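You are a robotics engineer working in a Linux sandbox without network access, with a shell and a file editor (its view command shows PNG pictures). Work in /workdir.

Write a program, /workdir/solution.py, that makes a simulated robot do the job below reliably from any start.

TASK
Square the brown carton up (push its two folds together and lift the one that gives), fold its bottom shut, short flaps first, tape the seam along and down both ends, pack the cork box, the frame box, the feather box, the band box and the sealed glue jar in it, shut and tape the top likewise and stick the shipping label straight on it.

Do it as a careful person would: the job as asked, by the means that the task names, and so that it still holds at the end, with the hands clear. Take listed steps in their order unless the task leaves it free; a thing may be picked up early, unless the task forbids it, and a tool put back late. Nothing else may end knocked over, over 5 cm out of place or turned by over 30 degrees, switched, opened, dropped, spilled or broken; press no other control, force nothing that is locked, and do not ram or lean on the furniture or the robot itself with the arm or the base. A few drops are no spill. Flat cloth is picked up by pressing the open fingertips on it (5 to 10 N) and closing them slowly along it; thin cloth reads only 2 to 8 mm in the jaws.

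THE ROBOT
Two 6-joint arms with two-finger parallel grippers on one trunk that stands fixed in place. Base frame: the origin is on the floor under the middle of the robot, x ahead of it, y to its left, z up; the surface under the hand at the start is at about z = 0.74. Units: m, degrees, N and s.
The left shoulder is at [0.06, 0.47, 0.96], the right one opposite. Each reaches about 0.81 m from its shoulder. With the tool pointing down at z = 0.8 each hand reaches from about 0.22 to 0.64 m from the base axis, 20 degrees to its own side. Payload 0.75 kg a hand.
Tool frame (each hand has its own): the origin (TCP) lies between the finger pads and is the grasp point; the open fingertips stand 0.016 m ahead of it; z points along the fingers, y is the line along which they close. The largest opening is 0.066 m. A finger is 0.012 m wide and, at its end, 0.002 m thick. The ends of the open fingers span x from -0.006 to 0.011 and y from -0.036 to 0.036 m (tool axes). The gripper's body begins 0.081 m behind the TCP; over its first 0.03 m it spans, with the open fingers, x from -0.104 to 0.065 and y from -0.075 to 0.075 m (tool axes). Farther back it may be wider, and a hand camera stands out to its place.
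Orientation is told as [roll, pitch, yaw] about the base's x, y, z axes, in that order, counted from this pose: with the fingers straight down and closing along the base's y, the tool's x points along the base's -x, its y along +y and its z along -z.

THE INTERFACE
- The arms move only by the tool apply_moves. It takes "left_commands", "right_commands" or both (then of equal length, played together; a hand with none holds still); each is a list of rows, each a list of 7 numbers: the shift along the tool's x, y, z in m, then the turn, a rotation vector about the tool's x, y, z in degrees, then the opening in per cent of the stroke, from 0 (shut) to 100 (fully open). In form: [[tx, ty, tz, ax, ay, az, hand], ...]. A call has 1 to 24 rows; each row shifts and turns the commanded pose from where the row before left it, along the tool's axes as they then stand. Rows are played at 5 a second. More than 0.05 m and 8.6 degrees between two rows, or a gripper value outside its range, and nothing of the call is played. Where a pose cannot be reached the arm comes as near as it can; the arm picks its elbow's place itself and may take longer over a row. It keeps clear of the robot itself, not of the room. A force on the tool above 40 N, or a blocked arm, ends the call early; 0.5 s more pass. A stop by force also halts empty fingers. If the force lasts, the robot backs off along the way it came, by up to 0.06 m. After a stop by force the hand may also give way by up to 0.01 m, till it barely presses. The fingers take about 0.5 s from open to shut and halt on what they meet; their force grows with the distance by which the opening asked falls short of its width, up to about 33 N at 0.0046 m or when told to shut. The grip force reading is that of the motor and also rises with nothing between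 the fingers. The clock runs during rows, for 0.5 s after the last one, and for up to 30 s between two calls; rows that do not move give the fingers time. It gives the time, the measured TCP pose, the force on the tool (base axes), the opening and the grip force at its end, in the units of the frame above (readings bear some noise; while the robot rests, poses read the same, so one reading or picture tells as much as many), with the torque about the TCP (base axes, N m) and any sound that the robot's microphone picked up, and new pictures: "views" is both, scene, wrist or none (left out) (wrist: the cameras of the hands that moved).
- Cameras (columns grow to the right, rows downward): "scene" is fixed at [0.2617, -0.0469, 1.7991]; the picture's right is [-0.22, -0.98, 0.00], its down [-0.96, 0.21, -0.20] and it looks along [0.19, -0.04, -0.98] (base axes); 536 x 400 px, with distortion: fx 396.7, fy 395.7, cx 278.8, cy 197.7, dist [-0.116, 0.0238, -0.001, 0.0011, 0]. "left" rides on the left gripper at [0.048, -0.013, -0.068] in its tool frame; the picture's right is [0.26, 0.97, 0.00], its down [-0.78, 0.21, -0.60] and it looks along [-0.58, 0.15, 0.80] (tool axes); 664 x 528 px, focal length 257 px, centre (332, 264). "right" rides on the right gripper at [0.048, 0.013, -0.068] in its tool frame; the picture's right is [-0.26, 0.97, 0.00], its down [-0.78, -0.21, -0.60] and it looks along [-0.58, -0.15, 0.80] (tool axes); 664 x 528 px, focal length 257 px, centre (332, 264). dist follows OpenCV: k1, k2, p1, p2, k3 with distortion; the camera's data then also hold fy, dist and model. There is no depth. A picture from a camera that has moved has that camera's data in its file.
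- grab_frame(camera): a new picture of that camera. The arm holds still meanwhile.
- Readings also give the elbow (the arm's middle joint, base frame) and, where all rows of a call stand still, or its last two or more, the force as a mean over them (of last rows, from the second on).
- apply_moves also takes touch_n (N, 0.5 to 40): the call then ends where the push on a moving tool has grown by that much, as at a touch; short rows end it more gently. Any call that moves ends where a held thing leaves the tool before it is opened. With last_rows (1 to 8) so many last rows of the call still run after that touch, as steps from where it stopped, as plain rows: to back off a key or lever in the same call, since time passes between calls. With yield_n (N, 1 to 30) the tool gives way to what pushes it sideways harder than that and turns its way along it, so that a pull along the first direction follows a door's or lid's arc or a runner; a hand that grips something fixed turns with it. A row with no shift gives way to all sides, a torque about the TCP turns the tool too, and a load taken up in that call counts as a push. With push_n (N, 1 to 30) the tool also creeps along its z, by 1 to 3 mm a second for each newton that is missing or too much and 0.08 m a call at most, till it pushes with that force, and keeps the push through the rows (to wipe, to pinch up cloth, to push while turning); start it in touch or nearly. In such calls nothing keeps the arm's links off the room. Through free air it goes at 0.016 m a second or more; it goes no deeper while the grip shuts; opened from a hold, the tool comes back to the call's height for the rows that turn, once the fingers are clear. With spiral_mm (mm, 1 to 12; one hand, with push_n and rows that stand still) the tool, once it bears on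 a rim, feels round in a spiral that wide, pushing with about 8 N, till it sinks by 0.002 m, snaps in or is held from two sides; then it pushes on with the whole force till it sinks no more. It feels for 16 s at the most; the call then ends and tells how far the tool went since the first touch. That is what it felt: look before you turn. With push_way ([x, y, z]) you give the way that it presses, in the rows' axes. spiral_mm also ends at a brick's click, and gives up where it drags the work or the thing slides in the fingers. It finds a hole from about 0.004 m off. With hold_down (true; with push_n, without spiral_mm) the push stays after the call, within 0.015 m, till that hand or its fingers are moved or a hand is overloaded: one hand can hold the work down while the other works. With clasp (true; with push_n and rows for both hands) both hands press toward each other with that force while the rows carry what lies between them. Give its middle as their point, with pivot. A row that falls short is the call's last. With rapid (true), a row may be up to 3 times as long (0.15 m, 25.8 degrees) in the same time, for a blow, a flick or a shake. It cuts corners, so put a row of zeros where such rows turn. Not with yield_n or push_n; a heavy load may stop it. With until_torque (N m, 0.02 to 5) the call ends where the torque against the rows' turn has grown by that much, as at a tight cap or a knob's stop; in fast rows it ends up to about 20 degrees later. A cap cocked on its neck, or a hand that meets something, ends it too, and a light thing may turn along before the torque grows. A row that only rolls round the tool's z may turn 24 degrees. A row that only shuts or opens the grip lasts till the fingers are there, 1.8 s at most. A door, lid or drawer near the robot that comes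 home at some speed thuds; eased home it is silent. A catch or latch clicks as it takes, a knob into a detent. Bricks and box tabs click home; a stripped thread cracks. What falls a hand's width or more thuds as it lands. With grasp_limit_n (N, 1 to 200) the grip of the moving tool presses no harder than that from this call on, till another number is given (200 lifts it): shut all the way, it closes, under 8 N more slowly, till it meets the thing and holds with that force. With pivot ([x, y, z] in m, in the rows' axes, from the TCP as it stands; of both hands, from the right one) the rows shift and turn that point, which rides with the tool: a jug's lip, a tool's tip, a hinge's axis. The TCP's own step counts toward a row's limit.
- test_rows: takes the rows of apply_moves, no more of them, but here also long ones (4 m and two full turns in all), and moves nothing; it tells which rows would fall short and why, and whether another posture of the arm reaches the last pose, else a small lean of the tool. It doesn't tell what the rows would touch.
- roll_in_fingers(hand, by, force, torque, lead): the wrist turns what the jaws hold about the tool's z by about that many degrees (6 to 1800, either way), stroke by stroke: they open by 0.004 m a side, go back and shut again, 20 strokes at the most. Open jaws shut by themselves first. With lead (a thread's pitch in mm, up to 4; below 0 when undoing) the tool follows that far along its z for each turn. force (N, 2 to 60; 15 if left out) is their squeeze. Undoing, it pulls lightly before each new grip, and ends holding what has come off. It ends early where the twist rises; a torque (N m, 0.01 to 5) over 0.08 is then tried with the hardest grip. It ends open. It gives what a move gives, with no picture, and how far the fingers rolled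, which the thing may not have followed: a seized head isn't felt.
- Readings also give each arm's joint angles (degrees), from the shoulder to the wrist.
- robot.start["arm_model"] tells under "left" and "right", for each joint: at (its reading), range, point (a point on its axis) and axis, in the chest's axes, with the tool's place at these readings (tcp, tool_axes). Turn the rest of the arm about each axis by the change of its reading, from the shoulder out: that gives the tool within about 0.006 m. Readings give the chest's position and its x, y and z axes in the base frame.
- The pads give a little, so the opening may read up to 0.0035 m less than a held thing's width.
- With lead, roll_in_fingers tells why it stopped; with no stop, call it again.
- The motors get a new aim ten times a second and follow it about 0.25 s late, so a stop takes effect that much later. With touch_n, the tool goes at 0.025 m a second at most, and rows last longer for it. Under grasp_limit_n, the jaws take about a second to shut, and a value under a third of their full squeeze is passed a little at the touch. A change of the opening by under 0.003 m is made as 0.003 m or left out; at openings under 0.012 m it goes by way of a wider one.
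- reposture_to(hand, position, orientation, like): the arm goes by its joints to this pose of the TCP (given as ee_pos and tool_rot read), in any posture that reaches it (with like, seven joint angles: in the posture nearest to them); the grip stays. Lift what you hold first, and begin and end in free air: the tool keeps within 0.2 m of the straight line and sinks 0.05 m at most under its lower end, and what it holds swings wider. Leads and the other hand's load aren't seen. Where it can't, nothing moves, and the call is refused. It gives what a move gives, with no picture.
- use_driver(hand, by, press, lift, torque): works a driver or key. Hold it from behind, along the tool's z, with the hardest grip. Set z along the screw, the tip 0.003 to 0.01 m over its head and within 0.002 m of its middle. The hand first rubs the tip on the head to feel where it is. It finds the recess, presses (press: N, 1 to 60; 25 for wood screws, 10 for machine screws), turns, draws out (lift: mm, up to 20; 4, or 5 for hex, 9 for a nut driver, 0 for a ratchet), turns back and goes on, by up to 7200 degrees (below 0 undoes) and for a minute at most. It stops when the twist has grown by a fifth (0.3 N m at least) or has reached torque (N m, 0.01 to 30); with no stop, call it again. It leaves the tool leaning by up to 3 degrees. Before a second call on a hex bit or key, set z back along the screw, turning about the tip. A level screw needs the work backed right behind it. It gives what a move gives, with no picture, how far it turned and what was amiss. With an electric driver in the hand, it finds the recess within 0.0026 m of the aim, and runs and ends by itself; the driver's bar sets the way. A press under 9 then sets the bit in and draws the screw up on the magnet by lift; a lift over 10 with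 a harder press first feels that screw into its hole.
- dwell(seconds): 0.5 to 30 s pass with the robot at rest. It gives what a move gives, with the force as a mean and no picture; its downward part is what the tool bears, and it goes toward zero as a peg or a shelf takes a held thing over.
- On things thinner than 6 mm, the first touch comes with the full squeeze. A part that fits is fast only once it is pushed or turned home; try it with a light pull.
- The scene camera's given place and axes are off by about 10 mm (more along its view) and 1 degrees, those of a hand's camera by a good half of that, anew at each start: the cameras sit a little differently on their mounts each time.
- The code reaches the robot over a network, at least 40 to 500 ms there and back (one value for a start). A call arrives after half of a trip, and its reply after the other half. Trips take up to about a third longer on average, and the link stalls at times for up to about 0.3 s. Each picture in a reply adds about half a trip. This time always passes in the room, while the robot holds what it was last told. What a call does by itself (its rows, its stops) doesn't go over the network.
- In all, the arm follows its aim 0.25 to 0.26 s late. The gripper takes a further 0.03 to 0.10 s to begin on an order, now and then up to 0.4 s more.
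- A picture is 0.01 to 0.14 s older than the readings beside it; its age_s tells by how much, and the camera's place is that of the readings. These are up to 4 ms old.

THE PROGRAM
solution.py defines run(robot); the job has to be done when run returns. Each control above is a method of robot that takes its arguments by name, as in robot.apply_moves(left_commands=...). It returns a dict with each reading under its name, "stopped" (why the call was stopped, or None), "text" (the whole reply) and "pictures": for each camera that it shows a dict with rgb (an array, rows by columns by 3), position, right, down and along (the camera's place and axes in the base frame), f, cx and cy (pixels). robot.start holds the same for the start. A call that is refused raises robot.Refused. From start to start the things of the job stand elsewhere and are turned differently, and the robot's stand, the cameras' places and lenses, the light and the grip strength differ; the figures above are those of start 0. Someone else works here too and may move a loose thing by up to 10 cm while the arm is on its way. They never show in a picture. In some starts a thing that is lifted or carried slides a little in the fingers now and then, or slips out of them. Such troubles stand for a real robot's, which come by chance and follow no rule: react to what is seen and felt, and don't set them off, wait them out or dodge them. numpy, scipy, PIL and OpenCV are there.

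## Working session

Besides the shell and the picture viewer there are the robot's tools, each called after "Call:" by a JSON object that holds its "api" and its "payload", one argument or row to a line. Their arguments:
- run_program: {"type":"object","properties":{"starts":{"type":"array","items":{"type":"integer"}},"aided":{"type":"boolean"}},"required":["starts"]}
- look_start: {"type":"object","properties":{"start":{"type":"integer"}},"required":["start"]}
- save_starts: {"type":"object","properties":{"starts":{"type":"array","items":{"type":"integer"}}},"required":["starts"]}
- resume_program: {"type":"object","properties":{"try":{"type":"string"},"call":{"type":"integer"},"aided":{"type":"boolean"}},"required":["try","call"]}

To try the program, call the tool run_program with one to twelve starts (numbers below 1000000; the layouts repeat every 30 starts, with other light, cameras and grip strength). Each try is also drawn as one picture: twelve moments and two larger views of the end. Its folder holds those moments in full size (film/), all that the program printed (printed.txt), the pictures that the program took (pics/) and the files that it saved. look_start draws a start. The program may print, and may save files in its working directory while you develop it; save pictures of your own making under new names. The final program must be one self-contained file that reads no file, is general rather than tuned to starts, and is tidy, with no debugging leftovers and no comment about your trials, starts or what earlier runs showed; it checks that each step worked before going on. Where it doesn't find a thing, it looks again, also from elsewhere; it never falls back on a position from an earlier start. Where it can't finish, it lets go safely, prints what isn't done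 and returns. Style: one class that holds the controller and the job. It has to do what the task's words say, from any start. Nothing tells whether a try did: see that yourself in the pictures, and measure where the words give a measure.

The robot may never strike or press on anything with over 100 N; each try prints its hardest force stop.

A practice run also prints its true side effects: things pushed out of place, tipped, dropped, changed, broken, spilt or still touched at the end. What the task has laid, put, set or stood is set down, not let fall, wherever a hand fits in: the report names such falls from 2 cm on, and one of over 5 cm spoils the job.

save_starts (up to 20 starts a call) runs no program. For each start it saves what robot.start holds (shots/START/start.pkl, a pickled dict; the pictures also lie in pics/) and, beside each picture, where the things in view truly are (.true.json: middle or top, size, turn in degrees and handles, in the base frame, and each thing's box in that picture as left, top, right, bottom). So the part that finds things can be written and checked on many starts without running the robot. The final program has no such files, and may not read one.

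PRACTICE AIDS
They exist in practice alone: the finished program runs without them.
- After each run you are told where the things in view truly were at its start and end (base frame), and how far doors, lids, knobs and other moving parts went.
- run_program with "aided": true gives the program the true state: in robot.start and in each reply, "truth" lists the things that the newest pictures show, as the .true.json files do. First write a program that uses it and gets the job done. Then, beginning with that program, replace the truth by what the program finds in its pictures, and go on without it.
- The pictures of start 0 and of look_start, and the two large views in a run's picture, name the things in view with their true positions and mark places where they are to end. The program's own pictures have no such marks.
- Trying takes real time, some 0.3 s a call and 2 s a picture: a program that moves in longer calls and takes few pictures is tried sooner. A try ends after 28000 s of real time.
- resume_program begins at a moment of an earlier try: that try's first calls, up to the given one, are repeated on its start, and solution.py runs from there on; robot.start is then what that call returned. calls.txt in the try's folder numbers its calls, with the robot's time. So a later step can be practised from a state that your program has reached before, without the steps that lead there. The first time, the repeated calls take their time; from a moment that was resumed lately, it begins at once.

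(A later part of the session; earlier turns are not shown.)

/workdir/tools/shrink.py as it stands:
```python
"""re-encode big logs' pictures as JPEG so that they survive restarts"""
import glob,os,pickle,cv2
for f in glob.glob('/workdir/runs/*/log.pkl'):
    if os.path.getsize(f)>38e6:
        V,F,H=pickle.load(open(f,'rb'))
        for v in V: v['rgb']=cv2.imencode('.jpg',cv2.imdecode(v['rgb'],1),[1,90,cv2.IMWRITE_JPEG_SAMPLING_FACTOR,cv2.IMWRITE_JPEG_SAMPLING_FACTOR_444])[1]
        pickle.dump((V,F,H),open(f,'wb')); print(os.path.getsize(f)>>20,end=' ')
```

Call:
{"api": "run_program", "payload": {
  "starts": [107,213,218,266,200,201,202,203],
  "aided": true
}}

```text
start 107: the program ran to its end; ended at 1555 s after 569 calls; force stops 0; side effects: none; picture: runs/119_start107/film.png
truly, at the start (base frame, m): brown carton middle [0.461, -0.116, 0.742], turned -70.0 degrees; cork box middle [0.434, 0.066, 0.753], turned 18.0 degrees; brown carton inside top [0.419, -0.131, 0.819], turned -70.0 degrees; frame box middle [0.502, 0.197, 0.76], turned -180.0 degrees; feather box middle [0.39, 0.246, 0.755], turned 103.0 degrees; band box middle [0.501, 0.303, 0.754], turned -159.0 degrees; sealed glue jar middle [0.559, 0.069, 0.759], turned 98.0 degrees; shipping label middle [0.616, 0.181, 0.815], turned -80.0 degrees; brown carton left bottom flap middle [0.37, -0.117, 0.748], turned to 0.0 degrees (shut 90.0, open 0.0); brown carton front bottom flap middle [0.377, -0.147, 0.742], turned to -0.0 degrees (shut 90.0, open 0.0); brown carton left wall middle [0.45, -0.087, 0.748], turned to 2.0 degrees (shut 90.0, open 0.0); brown carton back bottom flap middle [0.429, -0.287, 0.751], turned to 0.0 degrees (shut 90.0, open 0.0); brown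 carton left top flap middle [0.53, -0.058, 0.748], turned to 0.0 degrees (shut 90.0, open 0.0); brown carton front top flap middle [0.544, -0.085, 0.742], turned to -0.0 degrees (shut 90.0, open 0.0); brown carton back wall middle [0.513, -0.256, 0.751], turned to 178.0 degrees (shut 90.0, open 0.0); brown carton right bottom flap middle [0.443, -0.314, 0.744], turned to -0.0 degrees (shut 90.0, open 0.0)
truly, at the end (base frame, m): brown carton middle [0.435, -0.08, 0.866], turned 143.0 degrees; cork box middle [0.434, 0.066, 0.753], turned 18.0 degrees; brown carton inside top [0.389, -0.141, 0.911], turned 143.0 degrees; frame box middle [0.502, 0.197, 0.76], turned -180.0 degrees; feather box middle [0.39, 0.246, 0.755], turned 103.0 degrees; band box middle [0.501, 0.303, 0.754], turned -159.0 degrees; sealed glue jar middle [0.559, 0.069, 0.759], turned 98.0 degrees; shipping label middle [0.616, 0.181, 0.815], turned -80.0 degrees; glued skirt middle [0.405, -0.708, 0.781], turned 90.0 degrees; glued skirt middle [0.45, -0.792, 0.781], turned 90.0 degrees; blank cork middle [0.385, -0.884, 0.757], turned -90.0 degrees; glued skirt middle [0.495, -0.708, 0.781], turned 90.0 degrees; blank cork middle [0.385, -0.932, 0.757], turned -90.0 degrees; glued skirt middle [0.54, -0.792, 0.781], turned 90.0 degrees
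truly, parts that move: brown carton left bottom flap turns from 90 (shut) to 0 (open) degrees: 0 at the start, 0 to 153.6 on the way, 90 at the end; brown carton front bottom flap turns from 90 (shut) to 0 (open) degrees: -0 at the start, -26.1 to 90.4 on the way, 90.3 at the end; brown carton left wall turns from 90 (shut) to 0 (open) degrees: 2 at the start, 2 to 135 on the way, 90.5 at the end; brown carton back bottom flap turns from 90 (shut) to 0 (open) degrees: 0 at the start, -23.1 to 90.4 on the way, 90.2 at the end; brown carton left top flap turns from 90 (shut) to 0 (open) degrees: 0 at the start, 0 to 0.1 on the way, 0.1 at the end; brown carton front top flap turns from 90 (shut) to 0 (open) degrees: -0 at the start, -0 to 2.7 on the way, 1.4 at the end; brown carton back wall turns from 90 (shut) to 0 (open) degrees: 178 at the start, 45 to 178 on the way, 89.5 at the end; brown carton right bottom flap turns from 90 (shut) to 0 (open) degrees: -0 at the start, -11.9 to 148.6 on the way, 90 at the end

start 213: the program ran to its end; ended at 2209 s after 805 calls; force stops 0; side effects: none; picture: runs/119_start213/film.png
truly, at the start (base frame, m): cork box middle [0.4, 0.059, 0.753], turned -168.0 degrees; brown carton inside top [0.419, -0.211, 0.818], turned -75.0 degrees; frame box middle [0.593, 0.196, 0.76], turned -116.0 degrees; feather box middle [0.351, 0.213, 0.755], turned -25.0 degrees; band box middle [0.468, 0.176, 0.754], turned 70.0 degrees; sealed glue jar middle [0.51, 0.015, 0.759], turned -130.0 degrees; shipping label middle [0.595, 0.045, 0.815], turned -85.0 degrees; brown carton left bottom flap middle [0.372, -0.192, 0.748], turned to 0.0 degrees (shut 90.0, open 0.0); brown carton front bottom flap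 middle [0.377, -0.222, 0.742], turned to 0.0 degrees (shut 90.0, open 0.0); brown carton left wall middle [0.454, -0.17, 0.748], turned to 2.0 degrees (shut 90.0, open 0.0); brown carton left top flap middle [0.536, -0.147, 0.748], turned to 0.0 degrees (shut 90.0, open 0.0); brown carton front top flap middle [0.548, -0.175, 0.742], turned to 0.0 degrees (shut 90.0, open 0.0); brown carton back bottom flap middle [0.417, -0.367, 0.751], turned to 0.0 degrees (shut 90.0, open 0.0); brown carton back wall middle [0.502, -0.343, 0.751], turned to 178.0 degrees (shut 90.0, open 0.0); brown carton back top flap middle [0.588, -0.32, 0.751], turned to 0.0 degrees (shut 90.0, open 0.0); label feeder middle [0.62, 0.047, 0.777], turned -85.0 degrees
truly, at the end (base frame, m): shipping label middle [0.409, -0.107, 0.845], turned -130.0 degrees; glued skirt middle [0.355, -0.758, 0.781], turned 90.0 degrees; blank cork middle [0.335, -0.934, 0.757], turned -90.0 degrees
truly, parts that move: brown carton left bottom flap turns from 90 (shut) to 0 (open) degrees: 0 at the start, 0 to 153.5 on the way, 89.7 at the end; brown carton front bottom flap turns from 90 (shut) to 0 (open) degrees: 0 at the start, -25.7 to 90.4 on the way, 90.2 at the end; brown carton left wall turns from 90 (shut) to 0 (open) degrees: 2 at the start, 2 to 135 on the way, 87.7 at the end; brown carton left top flap turns from 90 (shut) to 0 (open) degrees: 0 at the start, 0 to 143.7 on the way, 90.1 at the end; brown carton front top flap turns from 90 (shut) to 0 (open) degrees: 0 at the start, -51.7 to 90.4 on the way, 90.4 at the end; brown carton back bottom flap turns from 90 (shut) to 0 (open) degrees: 0 at the start, -27.7 to 90.4 on the way, 90 at the end; brown carton back wall turns from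 90 (shut) to 0 (open) degrees: 178 at the start, 45 to 178 on the way, 92.3 at the end; brown carton back top flap turns from 90 (shut) to 0 (open) degrees: 0 at the start, -56.2 to 90.3 on the way, 90.1 at the end

start 218: the program ran to its end; ended at 2334 s after 943 calls; force stops 0; side effects: none; picture: runs/119_start218/film.png
truly, at the start (base frame, m): brown carton middle [0.417, -0.24, 0.742], turned -67.0 degrees; cork box middle [0.369, -0.015, 0.753], turned 101.0 degrees; brown carton inside top [0.376, -0.257, 0.819], turned -67.0 degrees; frame box middle [0.411, 0.13, 0.76], turned 70.0 degrees; feather box middle [0.309, 0.122, 0.755], turned -169.0 degrees; band box middle [0.617, 0.251, 0.754], turned 72.0 degrees; sealed glue jar middle [0.459, 0.252, 0.759], turned 4.0 degrees; shipping label middle [0.527, 0.105, 0.815], turned -124.0 degrees; label feeder middle [0.549, 0.091, 0.777], turned -124.0 degrees; brown carton left bottom flap middle [0.327, -0.244, 0.748], turned to 0.0 degrees (shut 90.0, open 0.0); brown carton left wall middle [0.406, -0.212, 0.748], turned to 2.0 degrees (shut 90.0, open 0.0); brown carton front bottom flap middle [0.335, -0.274, 0.742], turned to -0.0 degrees (shut 90.0, open 0.0); brown carton left top flap middle [0.484, -0.179, 0.748], turned to 0.0 degrees (shut 90.0, open 0.0); brown carton front top flap middle [0.499, -0.206, 0.742], turned to -0.0 degrees (shut 90.0, open 0.0); brown carton back bottom flap middle [0.393, -0.412, 0.751], turned to 0.0 degrees (shut 90.0, open 0.0); brown carton back wall middle [0.475, -0.378, 0.751], turned to 178.0 degrees (shut 90.0, open 0.0)
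truly, at the end (base frame, m): shipping label middle [0.398, -0.104, 0.845], turned -132.0 degrees; glued skirt middle [0.355, -0.758, 0.781], turned 90.0 degrees; glued skirt middle [0.4, -0.842, 0.781], turned 90.0 degrees; glued skirt middle [0.445, -0.758, 0.781], turned 90.0 degrees; blank cork middle [0.335, -0.934, 0.757], turned -90.0 degrees; glued skirt middle [0.49, -0.842, 0.781], turned 90.0 degrees; blank cork middle [0.335, -0.982, 0.757], turned -90.0 degrees; glued skirt middle [0.535, -0.758, 0.781], turned 90.0 degrees
truly, parts that move: brown carton left bottom flap turns from 90 (shut) to 0 (open) degrees: 0 at the start, 0 to 153.5 on the way, 89.7 at the end; brown carton left wall turns from 90 (shut) to 0 (open) degrees: 2 at the start, 2 to 135 on the way, 87.7 at the end; brown carton front bottom flap turns from 90 (shut) to 0 (open) degrees: -0 at the start, -25.8 to 90.4 on the way, 90.2 at the end; brown carton left top flap turns from 90 (shut) to 0 (open) degrees: 0 at the start, 0 to 155.6 on the way, 91.9 at the end; brown carton front top flap turns from 90 (shut) to 0 (open) degrees: -0 at the start, -51.7 to 90.4 on the way, 90.4 at the end; brown carton back bottom flap turns from 90 (shut) to 0 (open) degrees: 0 at the start, -28 to 90.4 on the way, 90 at the end; brown carton back wall turns from 90 (shut) to 0 (open) degrees: 178 at the start, 45 to 178 on the way, 92.3 at the end; brown carton back top flap turns from 90 (shut) to 0 (open) degrees: 0 at the start, -58.2 to 90.3 on the way, 90.2 at the end

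start 266: the program ran to its end; ended at 1917 s after 823 calls; force stops 0; side effects: none; picture: runs/119_start266/film.png
truly, at the start (base frame, m): brown carton middle [0.479, -0.163, 0.742], turned -80.0 degrees; cork box middle [0.303, 0.062, 0.753], turned -162.0 degrees; brown carton inside top [0.435, -0.17, 0.819], turned -80.0 degrees; frame box middle [0.444, 0.034, 0.76], turned -163.0 degrees; feather box middle [0.461, 0.255, 0.755], turned -16.0 degrees; band box middle [0.421, 0.135, 0.754], turned -169.0 degrees; sealed glue jar middle [0.313, 0.16, 0.759], turned -99.0 degrees; shipping label middle [0.598, 0.092, 0.815], turned -119.0 degrees; brown carton left bottom flap middle [0.39, -0.147, 0.748], turned to 0.0 degrees (shut 90.0, open 0.0); brown carton front bottom flap middle [0.391, -0.178, 0.742], turned to -0.0 degrees (shut 90.0, open 0.0); brown carton left wall middle [0.474, -0.133, 0.748], turned to 2.0 degrees (shut 90.0, open 0.0); brown carton back bottom flap middle [0.416, -0.325, 0.751], turned to 0.0 degrees (shut 90.0, open 0.0); label feeder middle [0.62, 0.08, 0.777], turned -119.0 degrees; brown carton back wall middle [0.504, -0.311, 0.751], turned to 178.0 degrees (shut 90.0, open 0.0); brown carton left top flap middle [0.557, -0.119, 0.748], turned to 0.0 degrees (shut 90.0, open 0.0); brown carton front top flap middle [0.566, -0.148, 0.742], turned to -0.0 degrees (shut 90.0, open 0.0)
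truly, at the end (base frame, m): brown carton middle [0.428, -0.069, 0.792], turned -40.0 degrees; shipping label middle [0.401, -0.109, 0.845], turned -131.0 degrees; glued skirt middle [0.355, -0.758, 0.781], turned 90.0 degrees; glued skirt middle [0.4, -0.842, 0.781], turned 90.0 degrees; glued skirt middle [0.445, -0.758, 0.781], turned 90.0 degrees; blank cork middle [0.335, -0.934, 0.757], turned -90.0 degrees; glued skirt middle [0.49, -0.842, 0.781], turned 90.0 degrees; blank cork middle [0.335, -0.982, 0.757], turned -90.0 degrees; glued skirt middle [0.535, -0.758, 0.781], turned 90.0 degrees
truly, parts that move: brown carton left bottom flap turns from 90 (shut) to 0 (open) degrees: 0 at the start, 0 to 150 on the way, 89.7 at the end; brown carton front bottom flap turns from 90 (shut) to 0 (open) degrees: -0 at the start, -26.7 to 90.4 on the way, 90.1 at the end; brown carton left wall turns from 90 (shut) to 0 (open) degrees: 2 at the start, 2 to 135 on the way, 87.8 at the end; brown carton back bottom flap turns from 90 (shut) to 0 (open) degrees: 0 at the start, -23.8 to 90.3 on the way, 90 at the end; brown carton back wall turns from 90 (shut) to 0 (open) degrees: 178 at the start, 45 to 178 on the way, 92.2 at the end; brown carton left top flap turns from 90 (shut) to 0 (open) degrees: 0 at the start, 0 to 145.5 on the way, 90.1 at the end; brown carton front top flap turns from 90 (shut) to 0 (open) degrees: -0 at the start, -52.5 to 90.4 on the way, 90.3 at the end; brown carton back top flap turns from 90 (shut) to 0 (open) degrees: 0 at the start, -52.7 to 90.3 on the way, 90.2 at the end

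start 200: the program ran to its end; ended at 1970 s after 748 calls; force stops 0; side effects: none; picture: runs/119_start200/film.png
truly, at the start (base frame, m): brown carton middle [0.43, -0.105, 0.742], turned -90.0 degrees; cork box middle [0.387, 0.106, 0.753], turned -45.0 degrees; brown carton inside top [0.385, -0.105, 0.818], turned -90.0 degrees; frame box middle [0.477, 0.14, 0.76], turned -98.0 degrees; feather box middle [0.357, 0.259, 0.755], turned 49.0 degrees; band box middle [0.445, 0.271, 0.754], turned 85.0 degrees; sealed glue jar middle [0.562, 0.236, 0.759], turned -49.0 degrees; shipping label middle [0.585, 0.12, 0.815], turned -90.0 degrees; brown carton left bottom flap middle [0.345, -0.075, 0.748], turned to 0.0 degrees (shut 90.0, open 0.0); brown carton front bottom flap middle [0.341, -0.105, 0.742], turned to 0.0 degrees (shut 90.0, open 0.0); brown carton left wall middle [0.43, -0.075, 0.748], turned to 2.0 degrees (shut 90.0, open 0.0); brown carton back bottom flap middle [0.341, -0.255, 0.751], turned to 0.0 degrees (shut 90.0, open 0.0); brown carton back wall middle [0.43, -0.255, 0.751], turned to 178.0 degrees (shut 90.0, open 0.0); label feeder middle [0.611, 0.12, 0.777], turned -90.0 degrees; brown carton left top flap middle [0.515, -0.075, 0.748], turned to 0.0 degrees (shut 90.0, open 0.0); brown carton front top flap middle [0.519, -0.105, 0.742], turned to 0.0 degrees (shut 90.0, open 0.0)
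truly, at the end (base frame, m): brown carton middle [0.442, -0.076, 0.792], turned -42.0 degrees; shipping label middle [0.412, -0.11, 0.845], turned -132.0 degrees; glued skirt middle [0.355, -0.708, 0.781], turned 90.0 degrees; glued skirt middle [0.445, -0.708, 0.781], turned 90.0 degrees; glued skirt middle [0.4, -0.792, 0.781], turned 90.0 degrees; red tape gun middle [0.465, -0.521, 0.769], turned 8.0 degrees; glued skirt middle [0.535, -0.708, 0.781], turned 90.0 degrees; glued skirt middle [0.49, -0.792, 0.781], turned 90.0 degrees; blank cork middle [0.335, -0.884, 0.757], turned -90.0 degrees; blank cork middle [0.335, -0.932, 0.757], turned -90.0 degrees
truly, parts that move: brown carton left bottom flap turns from 90 (shut) to 0 (open) degrees: 0 at the start, 0 to 150.4 on the way, 89.8 at the end; brown carton front bottom flap turns from 90 (shut) to 0 (open) degrees: 0 at the start, -25.5 to 90.8 on the way, 90.3 at the end; brown carton left wall turns from 90 (shut) to 0 (open) degrees: 2 at the start, 2 to 135 on the way, 90 at the end; brown carton back bottom flap turns from 90 (shut) to 0 (open) degrees: 0 at the start, -26.6 to 90.8 on the way, 90 at the end; brown carton back wall turns from 90 (shut) to 0 (open) degrees: 178 at the start, 45 to 178 on the way, 90 at the end; brown carton left top flap turns from 90 (shut) to 0 (open) degrees: 0 at the start, 0 to 150.1 on the way, 92.1 at the end; brown carton front top flap turns from 90 (shut) to 0 (open) degrees: 0 at the start, -54.5 to 90.6 on the way, 90.5 at the end; brown carton back top flap turns from 90 (shut) to 0 (open) degrees: 0 at the start, -54.7 to 90.6 on the way, 90.4 at the end

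start 201: the program ran to its end; ended at 1946 s after 789 calls; force stops 0; side effects: none; picture: runs/119_start201/film.png
truly, at the start (base frame, m): brown carton middle [0.417, -0.169, 0.742], turned -103.0 degrees; cork box middle [0.305, 0.04, 0.753], turned -74.0 degrees; brown carton inside top [0.373, -0.16, 0.819], turned -103.0 degrees; frame box middle [0.434, 0.083, 0.76], turned 41.0 degrees; feather box middle [0.301, 0.159, 0.755], turned 0.0 degrees; band box middle [0.59, 0.255, 0.754], turned -108.0 degrees; sealed glue jar middle [0.471, 0.25, 0.759], turned -31.0 degrees; shipping label middle [0.556, 0.026, 0.815], turned -73.0 degrees; brown carton front bottom flap middle [0.33, -0.15, 0.742], turned to -0.0 degrees (shut 90.0, open 0.0); brown carton left bottom flap middle [0.341, -0.121, 0.748], turned to 0.0 degrees (shut 90.0, open 0.0); brown carton left wall middle [0.423, -0.14, 0.748], turned to 2.0 degrees (shut 90.0, open 0.0); brown carton back wall middle [0.384, -0.316, 0.751], turned to 178.0 degrees (shut 90.0, open 0.0); brown carton back bottom flap middle [0.297, -0.296, 0.751], turned to 0.0 degrees (shut 90.0, open 0.0); brown carton left top flap middle [0.506, -0.159, 0.748], turned to 0.0 degrees (shut 90.0, open 0.0); brown carton front top flap middle [0.503, -0.189, 0.742], turned to -0.0 degrees (shut 90.0, open 0.0); brown carton back top flap middle [0.47, -0.335, 0.751], turned to 0.0 degrees (shut 90.0, open 0.0)
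truly, at the end (base frame, m): brown carton middle [0.437, -0.08, 0.792], turned -42.0 degrees; shipping label middle [0.408, -0.114, 0.845], turned -132.0 degrees; glued skirt middle [0.305, -0.758, 0.781], turned 90.0 degrees; glued skirt middle [0.395, -0.758, 0.781], turned 90.0 degrees; red tape gun middle [0.46, -0.586, 0.769], turned 20.0 degrees; glued skirt middle [0.485, -0.758, 0.781], turned 90.0 degrees; glued skirt middle [0.35, -0.842, 0.781], turned 90.0 degrees; glued skirt middle [0.44, -0.842, 0.781], turned 90.0 degrees; blank cork middle [0.285, -0.934, 0.757], turned -90.0 degrees
truly, parts that move: brown carton front bottom flap turns from 90 (shut) to 0 (open) degrees: -0 at the start, -28 to 90.6 on the way, 90 at the end; brown carton left bottom flap turns from 90 (shut) to 0 (open) degrees: 0 at the start, 0 to 152.9 on the way, 89.8 at the end; brown carton left wall turns from 90 (shut) to 0 (open) degrees: 2 at the start, 2 to 135 on the way, 89.5 at the end; brown carton back wall turns from 90 (shut) to 0 (open) degrees: 178 at the start, 45 to 178 on the way, 90.5 at the end; brown carton back bottom flap turns from 90 (shut) to 0 (open) degrees: 0 at the start, -24.8 to 90.6 on the way, 90 at the end; brown carton left top flap turns from 90 (shut) to 0 (open) degrees: 0 at the start, 0 to 147.8 on the way, 90.6 at the end; brown carton front top flap turns from 90 (shut) to 0 (open) degrees: -0 at the start, -53.8 to 90.4 on the way, 90.4 at the end; brown carton back top flap turns from 90 (shut) to 0 (open) degrees: 0 at the start, -56.5 to 90.4 on the way, 90.2 at the end

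start 202: the program ran to its end; ended at 2089 s after 910 calls; force stops 0; side effects: none; picture: runs/119_start202/film.png
truly, at the start (base frame, m): brown carton middle [0.412, -0.225, 0.742], turned -104.0 degrees; cork box middle [0.347, -0.028, 0.753], turned 77.0 degrees; brown carton inside top [0.369, -0.214, 0.819], turned -104.0 degrees; frame box middle [0.468, 0.086, 0.76], turned -100.0 degrees; feather box middle [0.347, 0.232, 0.755], turned -134.0 degrees; band box middle [0.367, 0.101, 0.754], turned -156.0 degrees; sealed glue jar middle [0.478, 0.188, 0.759], turned -149.0 degrees; shipping label middle [0.579, 0.059, 0.815], turned -117.0 degrees; brown carton left bottom flap middle [0.337, -0.175, 0.748], turned to 0.0 degrees (shut 90.0, open 0.0); brown carton front bottom flap middle [0.326, -0.203, 0.742], turned to -0.0 degrees (shut 90.0, open 0.0); brown carton left wall middle [0.42, -0.195, 0.748], turned to 2.0 degrees (shut 90.0, open 0.0); brown carton left top flap middle [0.502, -0.216, 0.748], turned to 0.0 degrees (shut 90.0, open 0.0); brown carton back bottom flap middle [0.29, -0.348, 0.751], turned to 0.0 degrees (shut 90.0, open 0.0); brown carton front top flap middle [0.499, -0.246, 0.742], turned to -0.0 degrees (shut 90.0, open 0.0); brown carton back wall middle [0.376, -0.37, 0.751], turned to 178.0 degrees (shut 90.0, open 0.0); label feeder middle [0.602, 0.047, 0.777], turned -117.0 degrees
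truly, at the end (base frame, m): brown carton middle [0.435, -0.068, 0.792], turned -38.0 degrees; shipping label middle [0.411, -0.109, 0.845], turned -127.0 degrees; glued skirt middle [0.355, -0.758, 0.781], turned 90.0 degrees; glued skirt middle [0.445, -0.758, 0.781], turned 90.0 degrees; red tape gun middle [0.491, -0.613, 0.769], turned 11.0 degrees; glued skirt middle [0.4, -0.842, 0.781], turned 90.0 degrees; glued skirt middle [0.535, -0.758, 0.781], turned 90.0 degrees; glued skirt middle [0.49, -0.842, 0.781], turned 90.0 degrees; blank cork middle [0.335, -0.934, 0.757], turned -90.0 degrees
truly, parts that move: brown carton left bottom flap turns from 90 (shut) to 0 (open) degrees: 0 at the start, 0 to 154.5 on the way, 89.7 at the end; brown carton front bottom flap turns from 90 (shut) to 0 (open) degrees: -0 at the start, -25.2 to 90.4 on the way, 90.1 at the end; brown carton left wall turns from 90 (shut) to 0 (open) degrees: 2 at the start, 2 to 135 on the way, 88.1 at the end; brown carton left top flap turns from 90 (shut) to 0 (open) degrees: 0 at the start, 0 to 157.1 on the way, 95 at the end; brown carton back bottom flap turns from 90 (shut) to 0 (open) degrees: 0 at the start, -23.7 to 90.3 on the way, 89.9 at the end; brown carton front top flap turns from 90 (shut) to 0 (open) degrees: -0 at the start, -51.3 to 90.5 on the way, 90.5 at the end; brown carton back wall turns from 90 (shut) to 0 (open) degrees: 178 at the start, 45 to 178 on the way, 91.9 at the end; brown carton back top flap turns from 90 (shut) to 0 (open) degrees: 0 at the start, -54.4 to 90.4 on the way, 90.2 at the end

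start 203: the program ran to its end; ended at 2039 s after 805 calls; force stops 0; side effects: none; picture: runs/119_start203/film.png
truly, at the start (base frame, m): brown carton middle [0.46, -0.202, 0.742], turned -96.0 degrees; cork box middle [0.346, 0.025, 0.753], turned -28.0 degrees; brown carton inside top [0.416, -0.197, 0.819], turned -96.0 degrees; frame box middle [0.46, -0.027, 0.76], turned -159.0 degrees; feather box middle [0.337, 0.196, 0.755], turned -152.0 degrees; band box middle [0.45, 0.203, 0.754], turned -174.0 degrees; sealed glue jar middle [0.575, 0.231, 0.759], turned 60.0 degrees; shipping label middle [0.585, 0.02, 0.815], turned -90.0 degrees; brown carton left bottom flap middle [0.379, -0.163, 0.748], turned to 0.0 degrees (shut 90.0, open 0.0); brown carton front bottom flap middle [0.372, -0.193, 0.742], turned to -0.0 degrees (shut 90.0, open 0.0); brown carton back bottom flap middle [0.355, -0.342, 0.751], turned to 0.0 degrees (shut 90.0, open 0.0); brown carton left wall middle [0.464, -0.172, 0.748], turned to 2.0 degrees (shut 90.0, open 0.0); brown carton back wall middle [0.444, -0.351, 0.751], turned to 178.0 degrees (shut 90.0, open 0.0); brown carton left top flap middle [0.548, -0.182, 0.748], turned to 0.0 degrees (shut 90.0, open 0.0); brown carton front top flap middle [0.549, -0.212, 0.742], turned to -0.0 degrees (shut 90.0, open 0.0); brown carton back top flap middle [0.532, -0.361, 0.751], turned to 0.0 degrees (shut 90.0, open 0.0)
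truly, at the end (base frame, m): brown carton middle [0.44, -0.075, 0.792], turned -42.0 degrees; shipping label middle [0.409, -0.111, 0.845], turned -133.0 degrees; red tape gun middle [0.467, -0.624, 0.769], turned 8.0 degrees; glued skirt middle [0.355, -0.808, 0.781], turned 90.0 degrees; glued skirt middle [0.445, -0.808, 0.781], turned 90.0 degrees; glued skirt middle [0.4, -0.892, 0.781], turned 90.0 degrees; glued skirt middle [0.535, -0.808, 0.781], turned 90.0 degrees; glued skirt middle [0.49, -0.892, 0.781], turned 90.0 degrees
truly, parts that move: brown carton left bottom flap turns from 90 (shut) to 0 (open) degrees: 0 at the start, 0 to 151.7 on the way, 89.7 at the end; brown carton front bottom flap turns from 90 (shut) to 0 (open) degrees: -0 at the start, -27.3 to 90.4 on the way, 90.2 at the end; brown carton back bottom flap turns from 90 (shut) to 0 (open) degrees: 0 at the start, -27 to 90.4 on the way, 90 at the end; brown carton left wall turns from 90 (shut) to 0 (open) degrees: 2 at the start, 2 to 135 on the way, 88.4 at the end; brown carton back wall turns from 90 (shut) to 0 (open) degrees: 178 at the start, 45 to 178 on the way, 91.6 at the end; brown carton left top flap turns from 90 (shut) to 0 (open) degrees: 0 at the start, 0 to 147.4 on the way, 91.1 at the end; brown carton front top flap turns from 90 (shut) to 0 (open) degrees: -0 at the start, -52.5 to 90.4 on the way, 90.4 at the end; brown carton back top flap turns from 90 (shut) to 0 (open) degrees: 0 at the start, -56.8 to 90.4 on the way, 90.2 at the end
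```

```bash
cd /workdir && python3 tools/shrink.py 2>&1 | tail -3; ls; ls -d */119* 2>/dev/null | head; cat tools/sum.sh; N=119 tools/sum.sh 12 200 | head -120
```

```text
23 19 14 20 19 21 23 22 NOTES.md
__pycache__
exp
old
pics
runs
shots
solution.py
src
start0
tmp
tools
runs/119_start107
runs/119_start200
runs/119_start201
runs/119_start202
runs/119_start203
runs/119_start213
runs/119_start218
runs/119_start266
#!/bin/bash
# sum.sh [max lines per run] : mishaps of the last run call
cd /workdir; n=$(ls runs | tail -1 | cut -d_ -f1); for d in runs/${N:-$n}_*; do echo "== ${d#runs/} steps $(grep ^STEP $d/printed.txt | sed 's/STEP \([0-9]*\).* call \([0-9]*\).*/\1:\2/' | tr '\n' ' ') $(grep -c '^ALL DONE' $d/printed.txt | sed 's/1/DONE/;s/0/FAILED/')"; sed 's/ *$//' $d/printed.txt | grep -E "^Mishap|MISHAP|^ERR|^While" | sed 's/ play:[0-9]*//;s/ send:[0-9]*//;s/; the commanded pose is now the measured one//' | head -${1:-6} | cut -c1-${2:-210}; done
== 119_start107 steps 0:0 1:61 2:110 3:144 4:191  FAILED
Mishap: the tape does not run all the way.
  278 MISHAP seal:2102 inspect_tape:2083 at 391,-141,865/141 nz-90 err 2,-1,1/0.0 sq 90(91) lb91 rb91 bb90 fb90 l e0,-1,1 F-1,5,-0 r e0,-1,-3 F-1,1,-5
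Mishap: the tape does not run all the way.
  351 MISHAP seal:2102 inspect_tape:2083 at 392,-140,865/141 nz-90 err 1,-2,0/0.1 sq 90(91) lb91 rb91 bb90 fb90 l e-2,-2,0 F-0,6,-2 r e1,-0,1 F0,-0,-3
Mishap: the tape does not run all the way.
  423 MISHAP seal:2102 inspect_tape:2083 at 392,-140,865/142 nz-90 err 2,-1,0/0.2 sq 90(91) lb90 rb90 bb90 fb90 l e-0,-4,4 F-1,4,0 r e-1,-3,1 F-4,0,-5
Mishap: the tape does not run all the way.
  495 MISHAP seal:2102 inspect_tape:2083 at 391,-137,865/142 nz-90 err 1,-1,0/0.1 sq 90(91) lb90 rb90 bb90 fb90 l e-1,-5,1 F-0,6,-2 r e1,-4,-9 F-1,0,-5
Mishap: the tape does not run all the way.
  566 MISHAP seal:2102 inspect_tape:2083 at 392,-136,865/143 nz-90 err 2,-1,0/-0.2 sq 90(91) lb90 rb90 bb90 fb90 l e-1,-7,2 F0,5,0 r e4,-5,1 F-2,0,-4
ERR 569 RuntimeError('the tape does not run all the way') ['attempt:2426', 'seal:2102', 'inspect_tape:2083']
== 119_start200 steps 0:0 1:60 2:106 3:139 4:181 5:264 6:329 7:373 8:417 9:462 10:508 11:552 12:604 13:687 14:721  DONE
== 119_start201 steps 0:0 1:60 2:139 3:171 4:211 5:294 6:360 7:404 8:449 9:495 10:541 11:585 12:638 13:722 14:759  DONE
== 119_start202 steps 0:0 1:60 2:128 3:161 4:201 5:284 6:349 7:394 8:439 9:507 10:555 11:643 12:720 13:849 14:883  DONE
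Mishap: the frame box has not got to its place in the carton.
  598 MISHAP pack:2243 stow:2225 at 389,-186,795/-80 nz90 err -3,-1,-1/1.5 sq 88(90) lb90 bb90 ft-28 bt-28 r e-1,1,-2 F1,0,-4
Mishap: the tape gun has slid in the fingers.
  764 MISHAP seal:2098 lay_tape:2055 tape_far_end:1996 sight_gun:1990 at 391,-133,794/-38 nz90 err 1,0,-2/-0.0 sq 88(93) lt94 bt90 ft90 rt91 l e-2,-3,4 F3,-10,24 r e-0,-0,-4 F1,-0,0
== 119_start203 steps 0:0 1:60 2:148 3:182 4:227 5:311 6:376 7:420 8:464 9:510 10:557 11:601 12:655 13:739 14:775  DONE
== 119_start213 steps 0:0 1:61 2:166 3:200 4:242 5:325 6:391 7:439 8:485 9:532 10:554 11:600 12:651 13:735 14:774  DONE
== 119_start218 steps 0:0 1:60 2:161 3:195 4:240 5:402 6:489 7:533 8:576 9:623 10:669 11:715 12:793 13:874 14:912  DONE
Mishap: the tape does not run all the way.
  327 MISHAP seal:2102 inspect_tape:2083 at 399,-136,867/139 nz-90 err 1,-1,1/0.3 sq 88(88) lb92 rb90 bb90 fb90 l e0,-1,-0 F-1,7,-2 r e-1,-1,-4 F-7,0,-2
== 119_start266 steps 0:0 1:60 2:170 3:203 4:247 5:330 6:396 7:441 8:486 9:531 10:577 11:622 12:675 13:760 14:795  DONE
```

```bash
cd /workdir && grep -n " tape \| tape$" runs/119_start107/printed.txt | cut -c1-200 | head -20; grep -n " tape " runs/119_start218/printed.txt | cut -c1-200 | head; grep -n "def \|^class " src/74_shut.py; sed -n '/def taped_share/,$p' src/74_shut.py
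```

```text
40:STEP 4 shut and tape the bottom call 191 06:29:44 cpu 94 pics 69
44:  213 see tape  sh0.82 x2 d108 err 7,-1,-0/-0
45:  217 see tape  sh0.72 x1 d1 err 8,-1,-0/0
46:  220 see tape  sh0.85 x1 d1 err 8,-1,-0/0
57:  273 see tape  sh0.72 x1 d3 err 7,-2,-0/0
58:  278 tape [0.93 0.37 0.  ] [91. 88. 90. 89. 90.  2. -0.  1.  0.] at 391,-141,865/141 nz-90 err 2,-1,1/0.0 sq 90(91) lb91 rb91 bb90 fb90 l e0,-1,1 F-1,5,-0 r e0,-1,-3 F-1,1,-5
59:Mishap: the tape does not run all the way.
61:  290 see tape  sh0.72 x1 d0 err 7,-2,-0/0
62:  293 see tape  sh0.79 x1 d1 err 7,-2,-0/0
73:  346 see tape  sh0.74 x1 d1 err 6,-2,-0/0
74:  351 tape [0.93 0.37 0.  ] [91. 88. 90. 88. 90.  3. -0.  1.  0.] at 392,-140,865/141 nz-90 err 1,-2,0/0.1 sq 90(91) lb91 rb91 bb90 fb90 l e-2,-2,0 F-0,6,-2 r e1,-0,1 F0,-0,-3
75:Mishap: the tape does not run all the way.
77:  363 see tape  sh0.75 x1 d0 err 6,-2,-0/0
78:  366 see tape  sh0.74 x1 d1 err 7,-2,-0/1
89:  418 see tape  sh0.76 x1 d1 err 7,-2,-0/0
90:  423 tape [0.93 0.38 0.  ] [91. 88. 90. 88. 90.  4. -0.  0.  0.] at 392,-140,865/142 nz-90 err 2,-1,0/0.2 sq 90(91) lb90 rb90 bb90 fb90 l e-0,-4,4 F-1,4,0 r e-1,-3,1 F-4,0,-5
91:Mishap: the tape does not run all the way.
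93:  435 see tape  sh0.74 x1 d0 err 7,-2,-0/0
94:  438 see tape  sh0.82 x1 d1 err 7,-2,-0/0
105:  491 see tape  sh0.77 x1 d4 err 6,-2,-0/0
47:STEP 4 shut and tape the bottom call 240 06:31:56 cpu 129 pics 90
51:  262 see tape  sh0.51 x12 d2 err 6,-1,-0/0
52:  265 see tape  sh0.72 x1 d0 err 6,-1,-0/0
63:  322 see tape  sh0.46 x12 d2 err 6,-1,-0/0
64:  327 tape [0.93 1.   0.  ] [88. 86. 90. 88. 90.  2. -1.  2. -0.] at 399,-136,867/139 nz-90 err 1,-1,1/0.3 sq 88(88) lb92 rb90 bb90 fb90 l e0,-1,-0 F-1,7,-2 r e-1,-1,-4 F-7,0,-2
65:Mishap: the tape does not run all the way.
67:  339 see tape  sh0.53 x12 d0 err 6,-1,-0/0
68:  342 see tape  sh0.74 x1 d1 err 6,-1,-0/0
79:  397 see tape  sh0.49 x12 d4 err 7,-1,-0/0
80:  402 tape [0.93 1.   0.93] [88. 88. 90. 87. 90.  3. -1.  2. -0.] at 400,-137,867/139 nz-90 err 1,-1,0/0.1 sq 88(88) lb92 rb90 bb90 fb90 l e0,-0,1 F-1,6,-1 r e-3,-1,-4 F-7,0,-3
4:    def on_flap(self, k, fold, radius, attitude, along=0.0, beside=0.0):
9:    def fold_short_flap(self, hand, opening):
14:        def at(inward, height, lean, tilt, roll):
19:        def path(*hold):
50:    def see_fold(self, k, views):
71:    def view_ends(self):
77:    def see_long_flaps(self):
88:    def clear_long_flaps(self):
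99:    def fold_short_flaps(self):
110:    def fold_long_flaps(self):
112:        def left(fold, radius, along, side, outer=0):
116:        def right(side, slope):
160:    def gun_twist(self, pose, limit):
162:        def twisted(angle):
165:        def path(angle):
171:    def fetch_gun(self):
173:        def lifting(lean, slope, roll):
179:        def laying(angle):
202:    def ready_gun(self):
211:    def take_gun(self):
213:        def rise(swing, drag):
232:    def put_gun_back(self):
242:    def roller_at(self, along, height, lean):
247:    def hold_top(self, along, across, azimuths, opening=0.0, slopes=(45, 55)):
249:        def pose(azimuth, slope):
258:    def press_tape(self, force):
266:    def sight_gun(self):
272:    def tape_far_end(self):
290:    def tape_seam(self):
314:    def tape_near_end(self):
334:    def lay_tape(self):
340:    def taped_share(self, views, start, end):
353:    def inspect_tape(self):
365:    def seal(self):
    def taped_share(self, views, start, end):
        """The share of a stretch of the seam, carried on down the end walls, that is redder than the card beside it."""
        along, across = np.meshgrid(np.arange(start, end, 0.002), np.outer((0.007, 0.012, 0.034, 0.039), (1, -1)))
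        spots = np.stack([np.clip(along, -END, END), across, FACE - np.maximum(np.abs(along) - END, 0)], -1)
        outward = self.place[CARTON][:3, :3] @ (Z if start * end < 0 else np.sign(end) * X)
        points, votes = apply(self.place[CARTON], spots), [False]
        for view in views:
            seen = in_sight(view, points.reshape(-1, 3), self.obstacles([CARTON])).reshape(along.shape)
            seen &= unit(view['pose'][:3, 3] - points) @ outward > 0.35
            hue = sample(hsv(view), project(view, points))[..., 0]
            votes += list(cv2.blur(hue[4:] - hue[:4], (3, 1)).mean(0)[seen.all(0)] > 2)
        return np.mean(votes)

    def inspect_tape(self):
        """Checks that the flaps stay shut and that the tape runs along the seam and down both ends."""
        views = self.view_ends()
        if not self.find(CARTON, views, STANDING):
            raise RuntimeError('the flaps do not stay shut')
        stretches = ((-END - 0.034, -END - 0.008), (-END, END), (END + 0.008, END + 0.034))
        shares = [self.taped_share(views, *stretch) for stretch in stretches]
        self.trace('tape %s %s' % (np.round(shares, 2), self.bends.round()))
        self.bends[1:5] = 90
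        if min(shares) < 0.6:
            raise RuntimeError('the tape does not run all the way')

    def seal(self):
        """Folds the long flaps down and tapes the seam."""
        if not self.strip_laid:
            self.ready_gun()
            if self.bends[[1, 3]].max() < 40 and self.bends[[2, 4]].min() < 80:
                self.fold_short_flaps()
            if self.bends[[1, 3]].min() < 40:
                self.fold_long_flaps()
            else:
                self.bends[1:5] = 90
                self.hold_top(0.055, 0, (180, 165, 150), STROKE)
            if not self.holds(GUN):
                self.take_gun()
            self.lay_tape()
            self.stand_back(LEFT)
            self.put_gun_back()
        self.strip_laid = False
        self.inspect_tape()
```

```bash
cd /workdir && sed -n '/def view_ends/,/^    def [a-z_]*(self/p' src/*.py | head -50; cat tools/pic.py
```

```text
    def view_ends(self):
        """Views of the standing carton from above and from both its ends."""
        for hand, side in SIDE.items():
            self.aim_camera(hand, apply(self.place[CARTON], (side * END, 0, 0.03)), WORK_YAW - 90 - 90 * side, 40)
        return self.look('scene', *HANDS)

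    def see_long_flaps(self):
"""pic.py run:call[cams]... : logged views (cams: letters of s,l,r); env S = height"""
import sys; sys.path.insert(0,'/workdir/tools')
from vis import *
import re
S=int(os.environ.get('S',300)); ims=[]; logs={}
for a in sys.argv[1:]:
    if ':' in a: run,a=a.split(':')
    n,c=re.match(r'(\d+)(\w*)',a).groups(); L=logs[run]=logs.get(run) or Log(run)
    for i,v in enumerate(L.V):
        if v['n']==int(n) and v['camera'][0] in (c or 'slr'):
            im=L.view(i)['rgb']
            if v['camera']=='scene' and not os.environ.get('WIDE'): im=im[100:320,170:445]
            ims.append(cv2.resize(im,(S*5//4,S),interpolation=cv2.INTER_AREA if len(im)>S else cv2.INTER_CUBIC))
sheet(ims,min(len(ims),int(os.environ.get('C',1500//(S*5//4)))))
```

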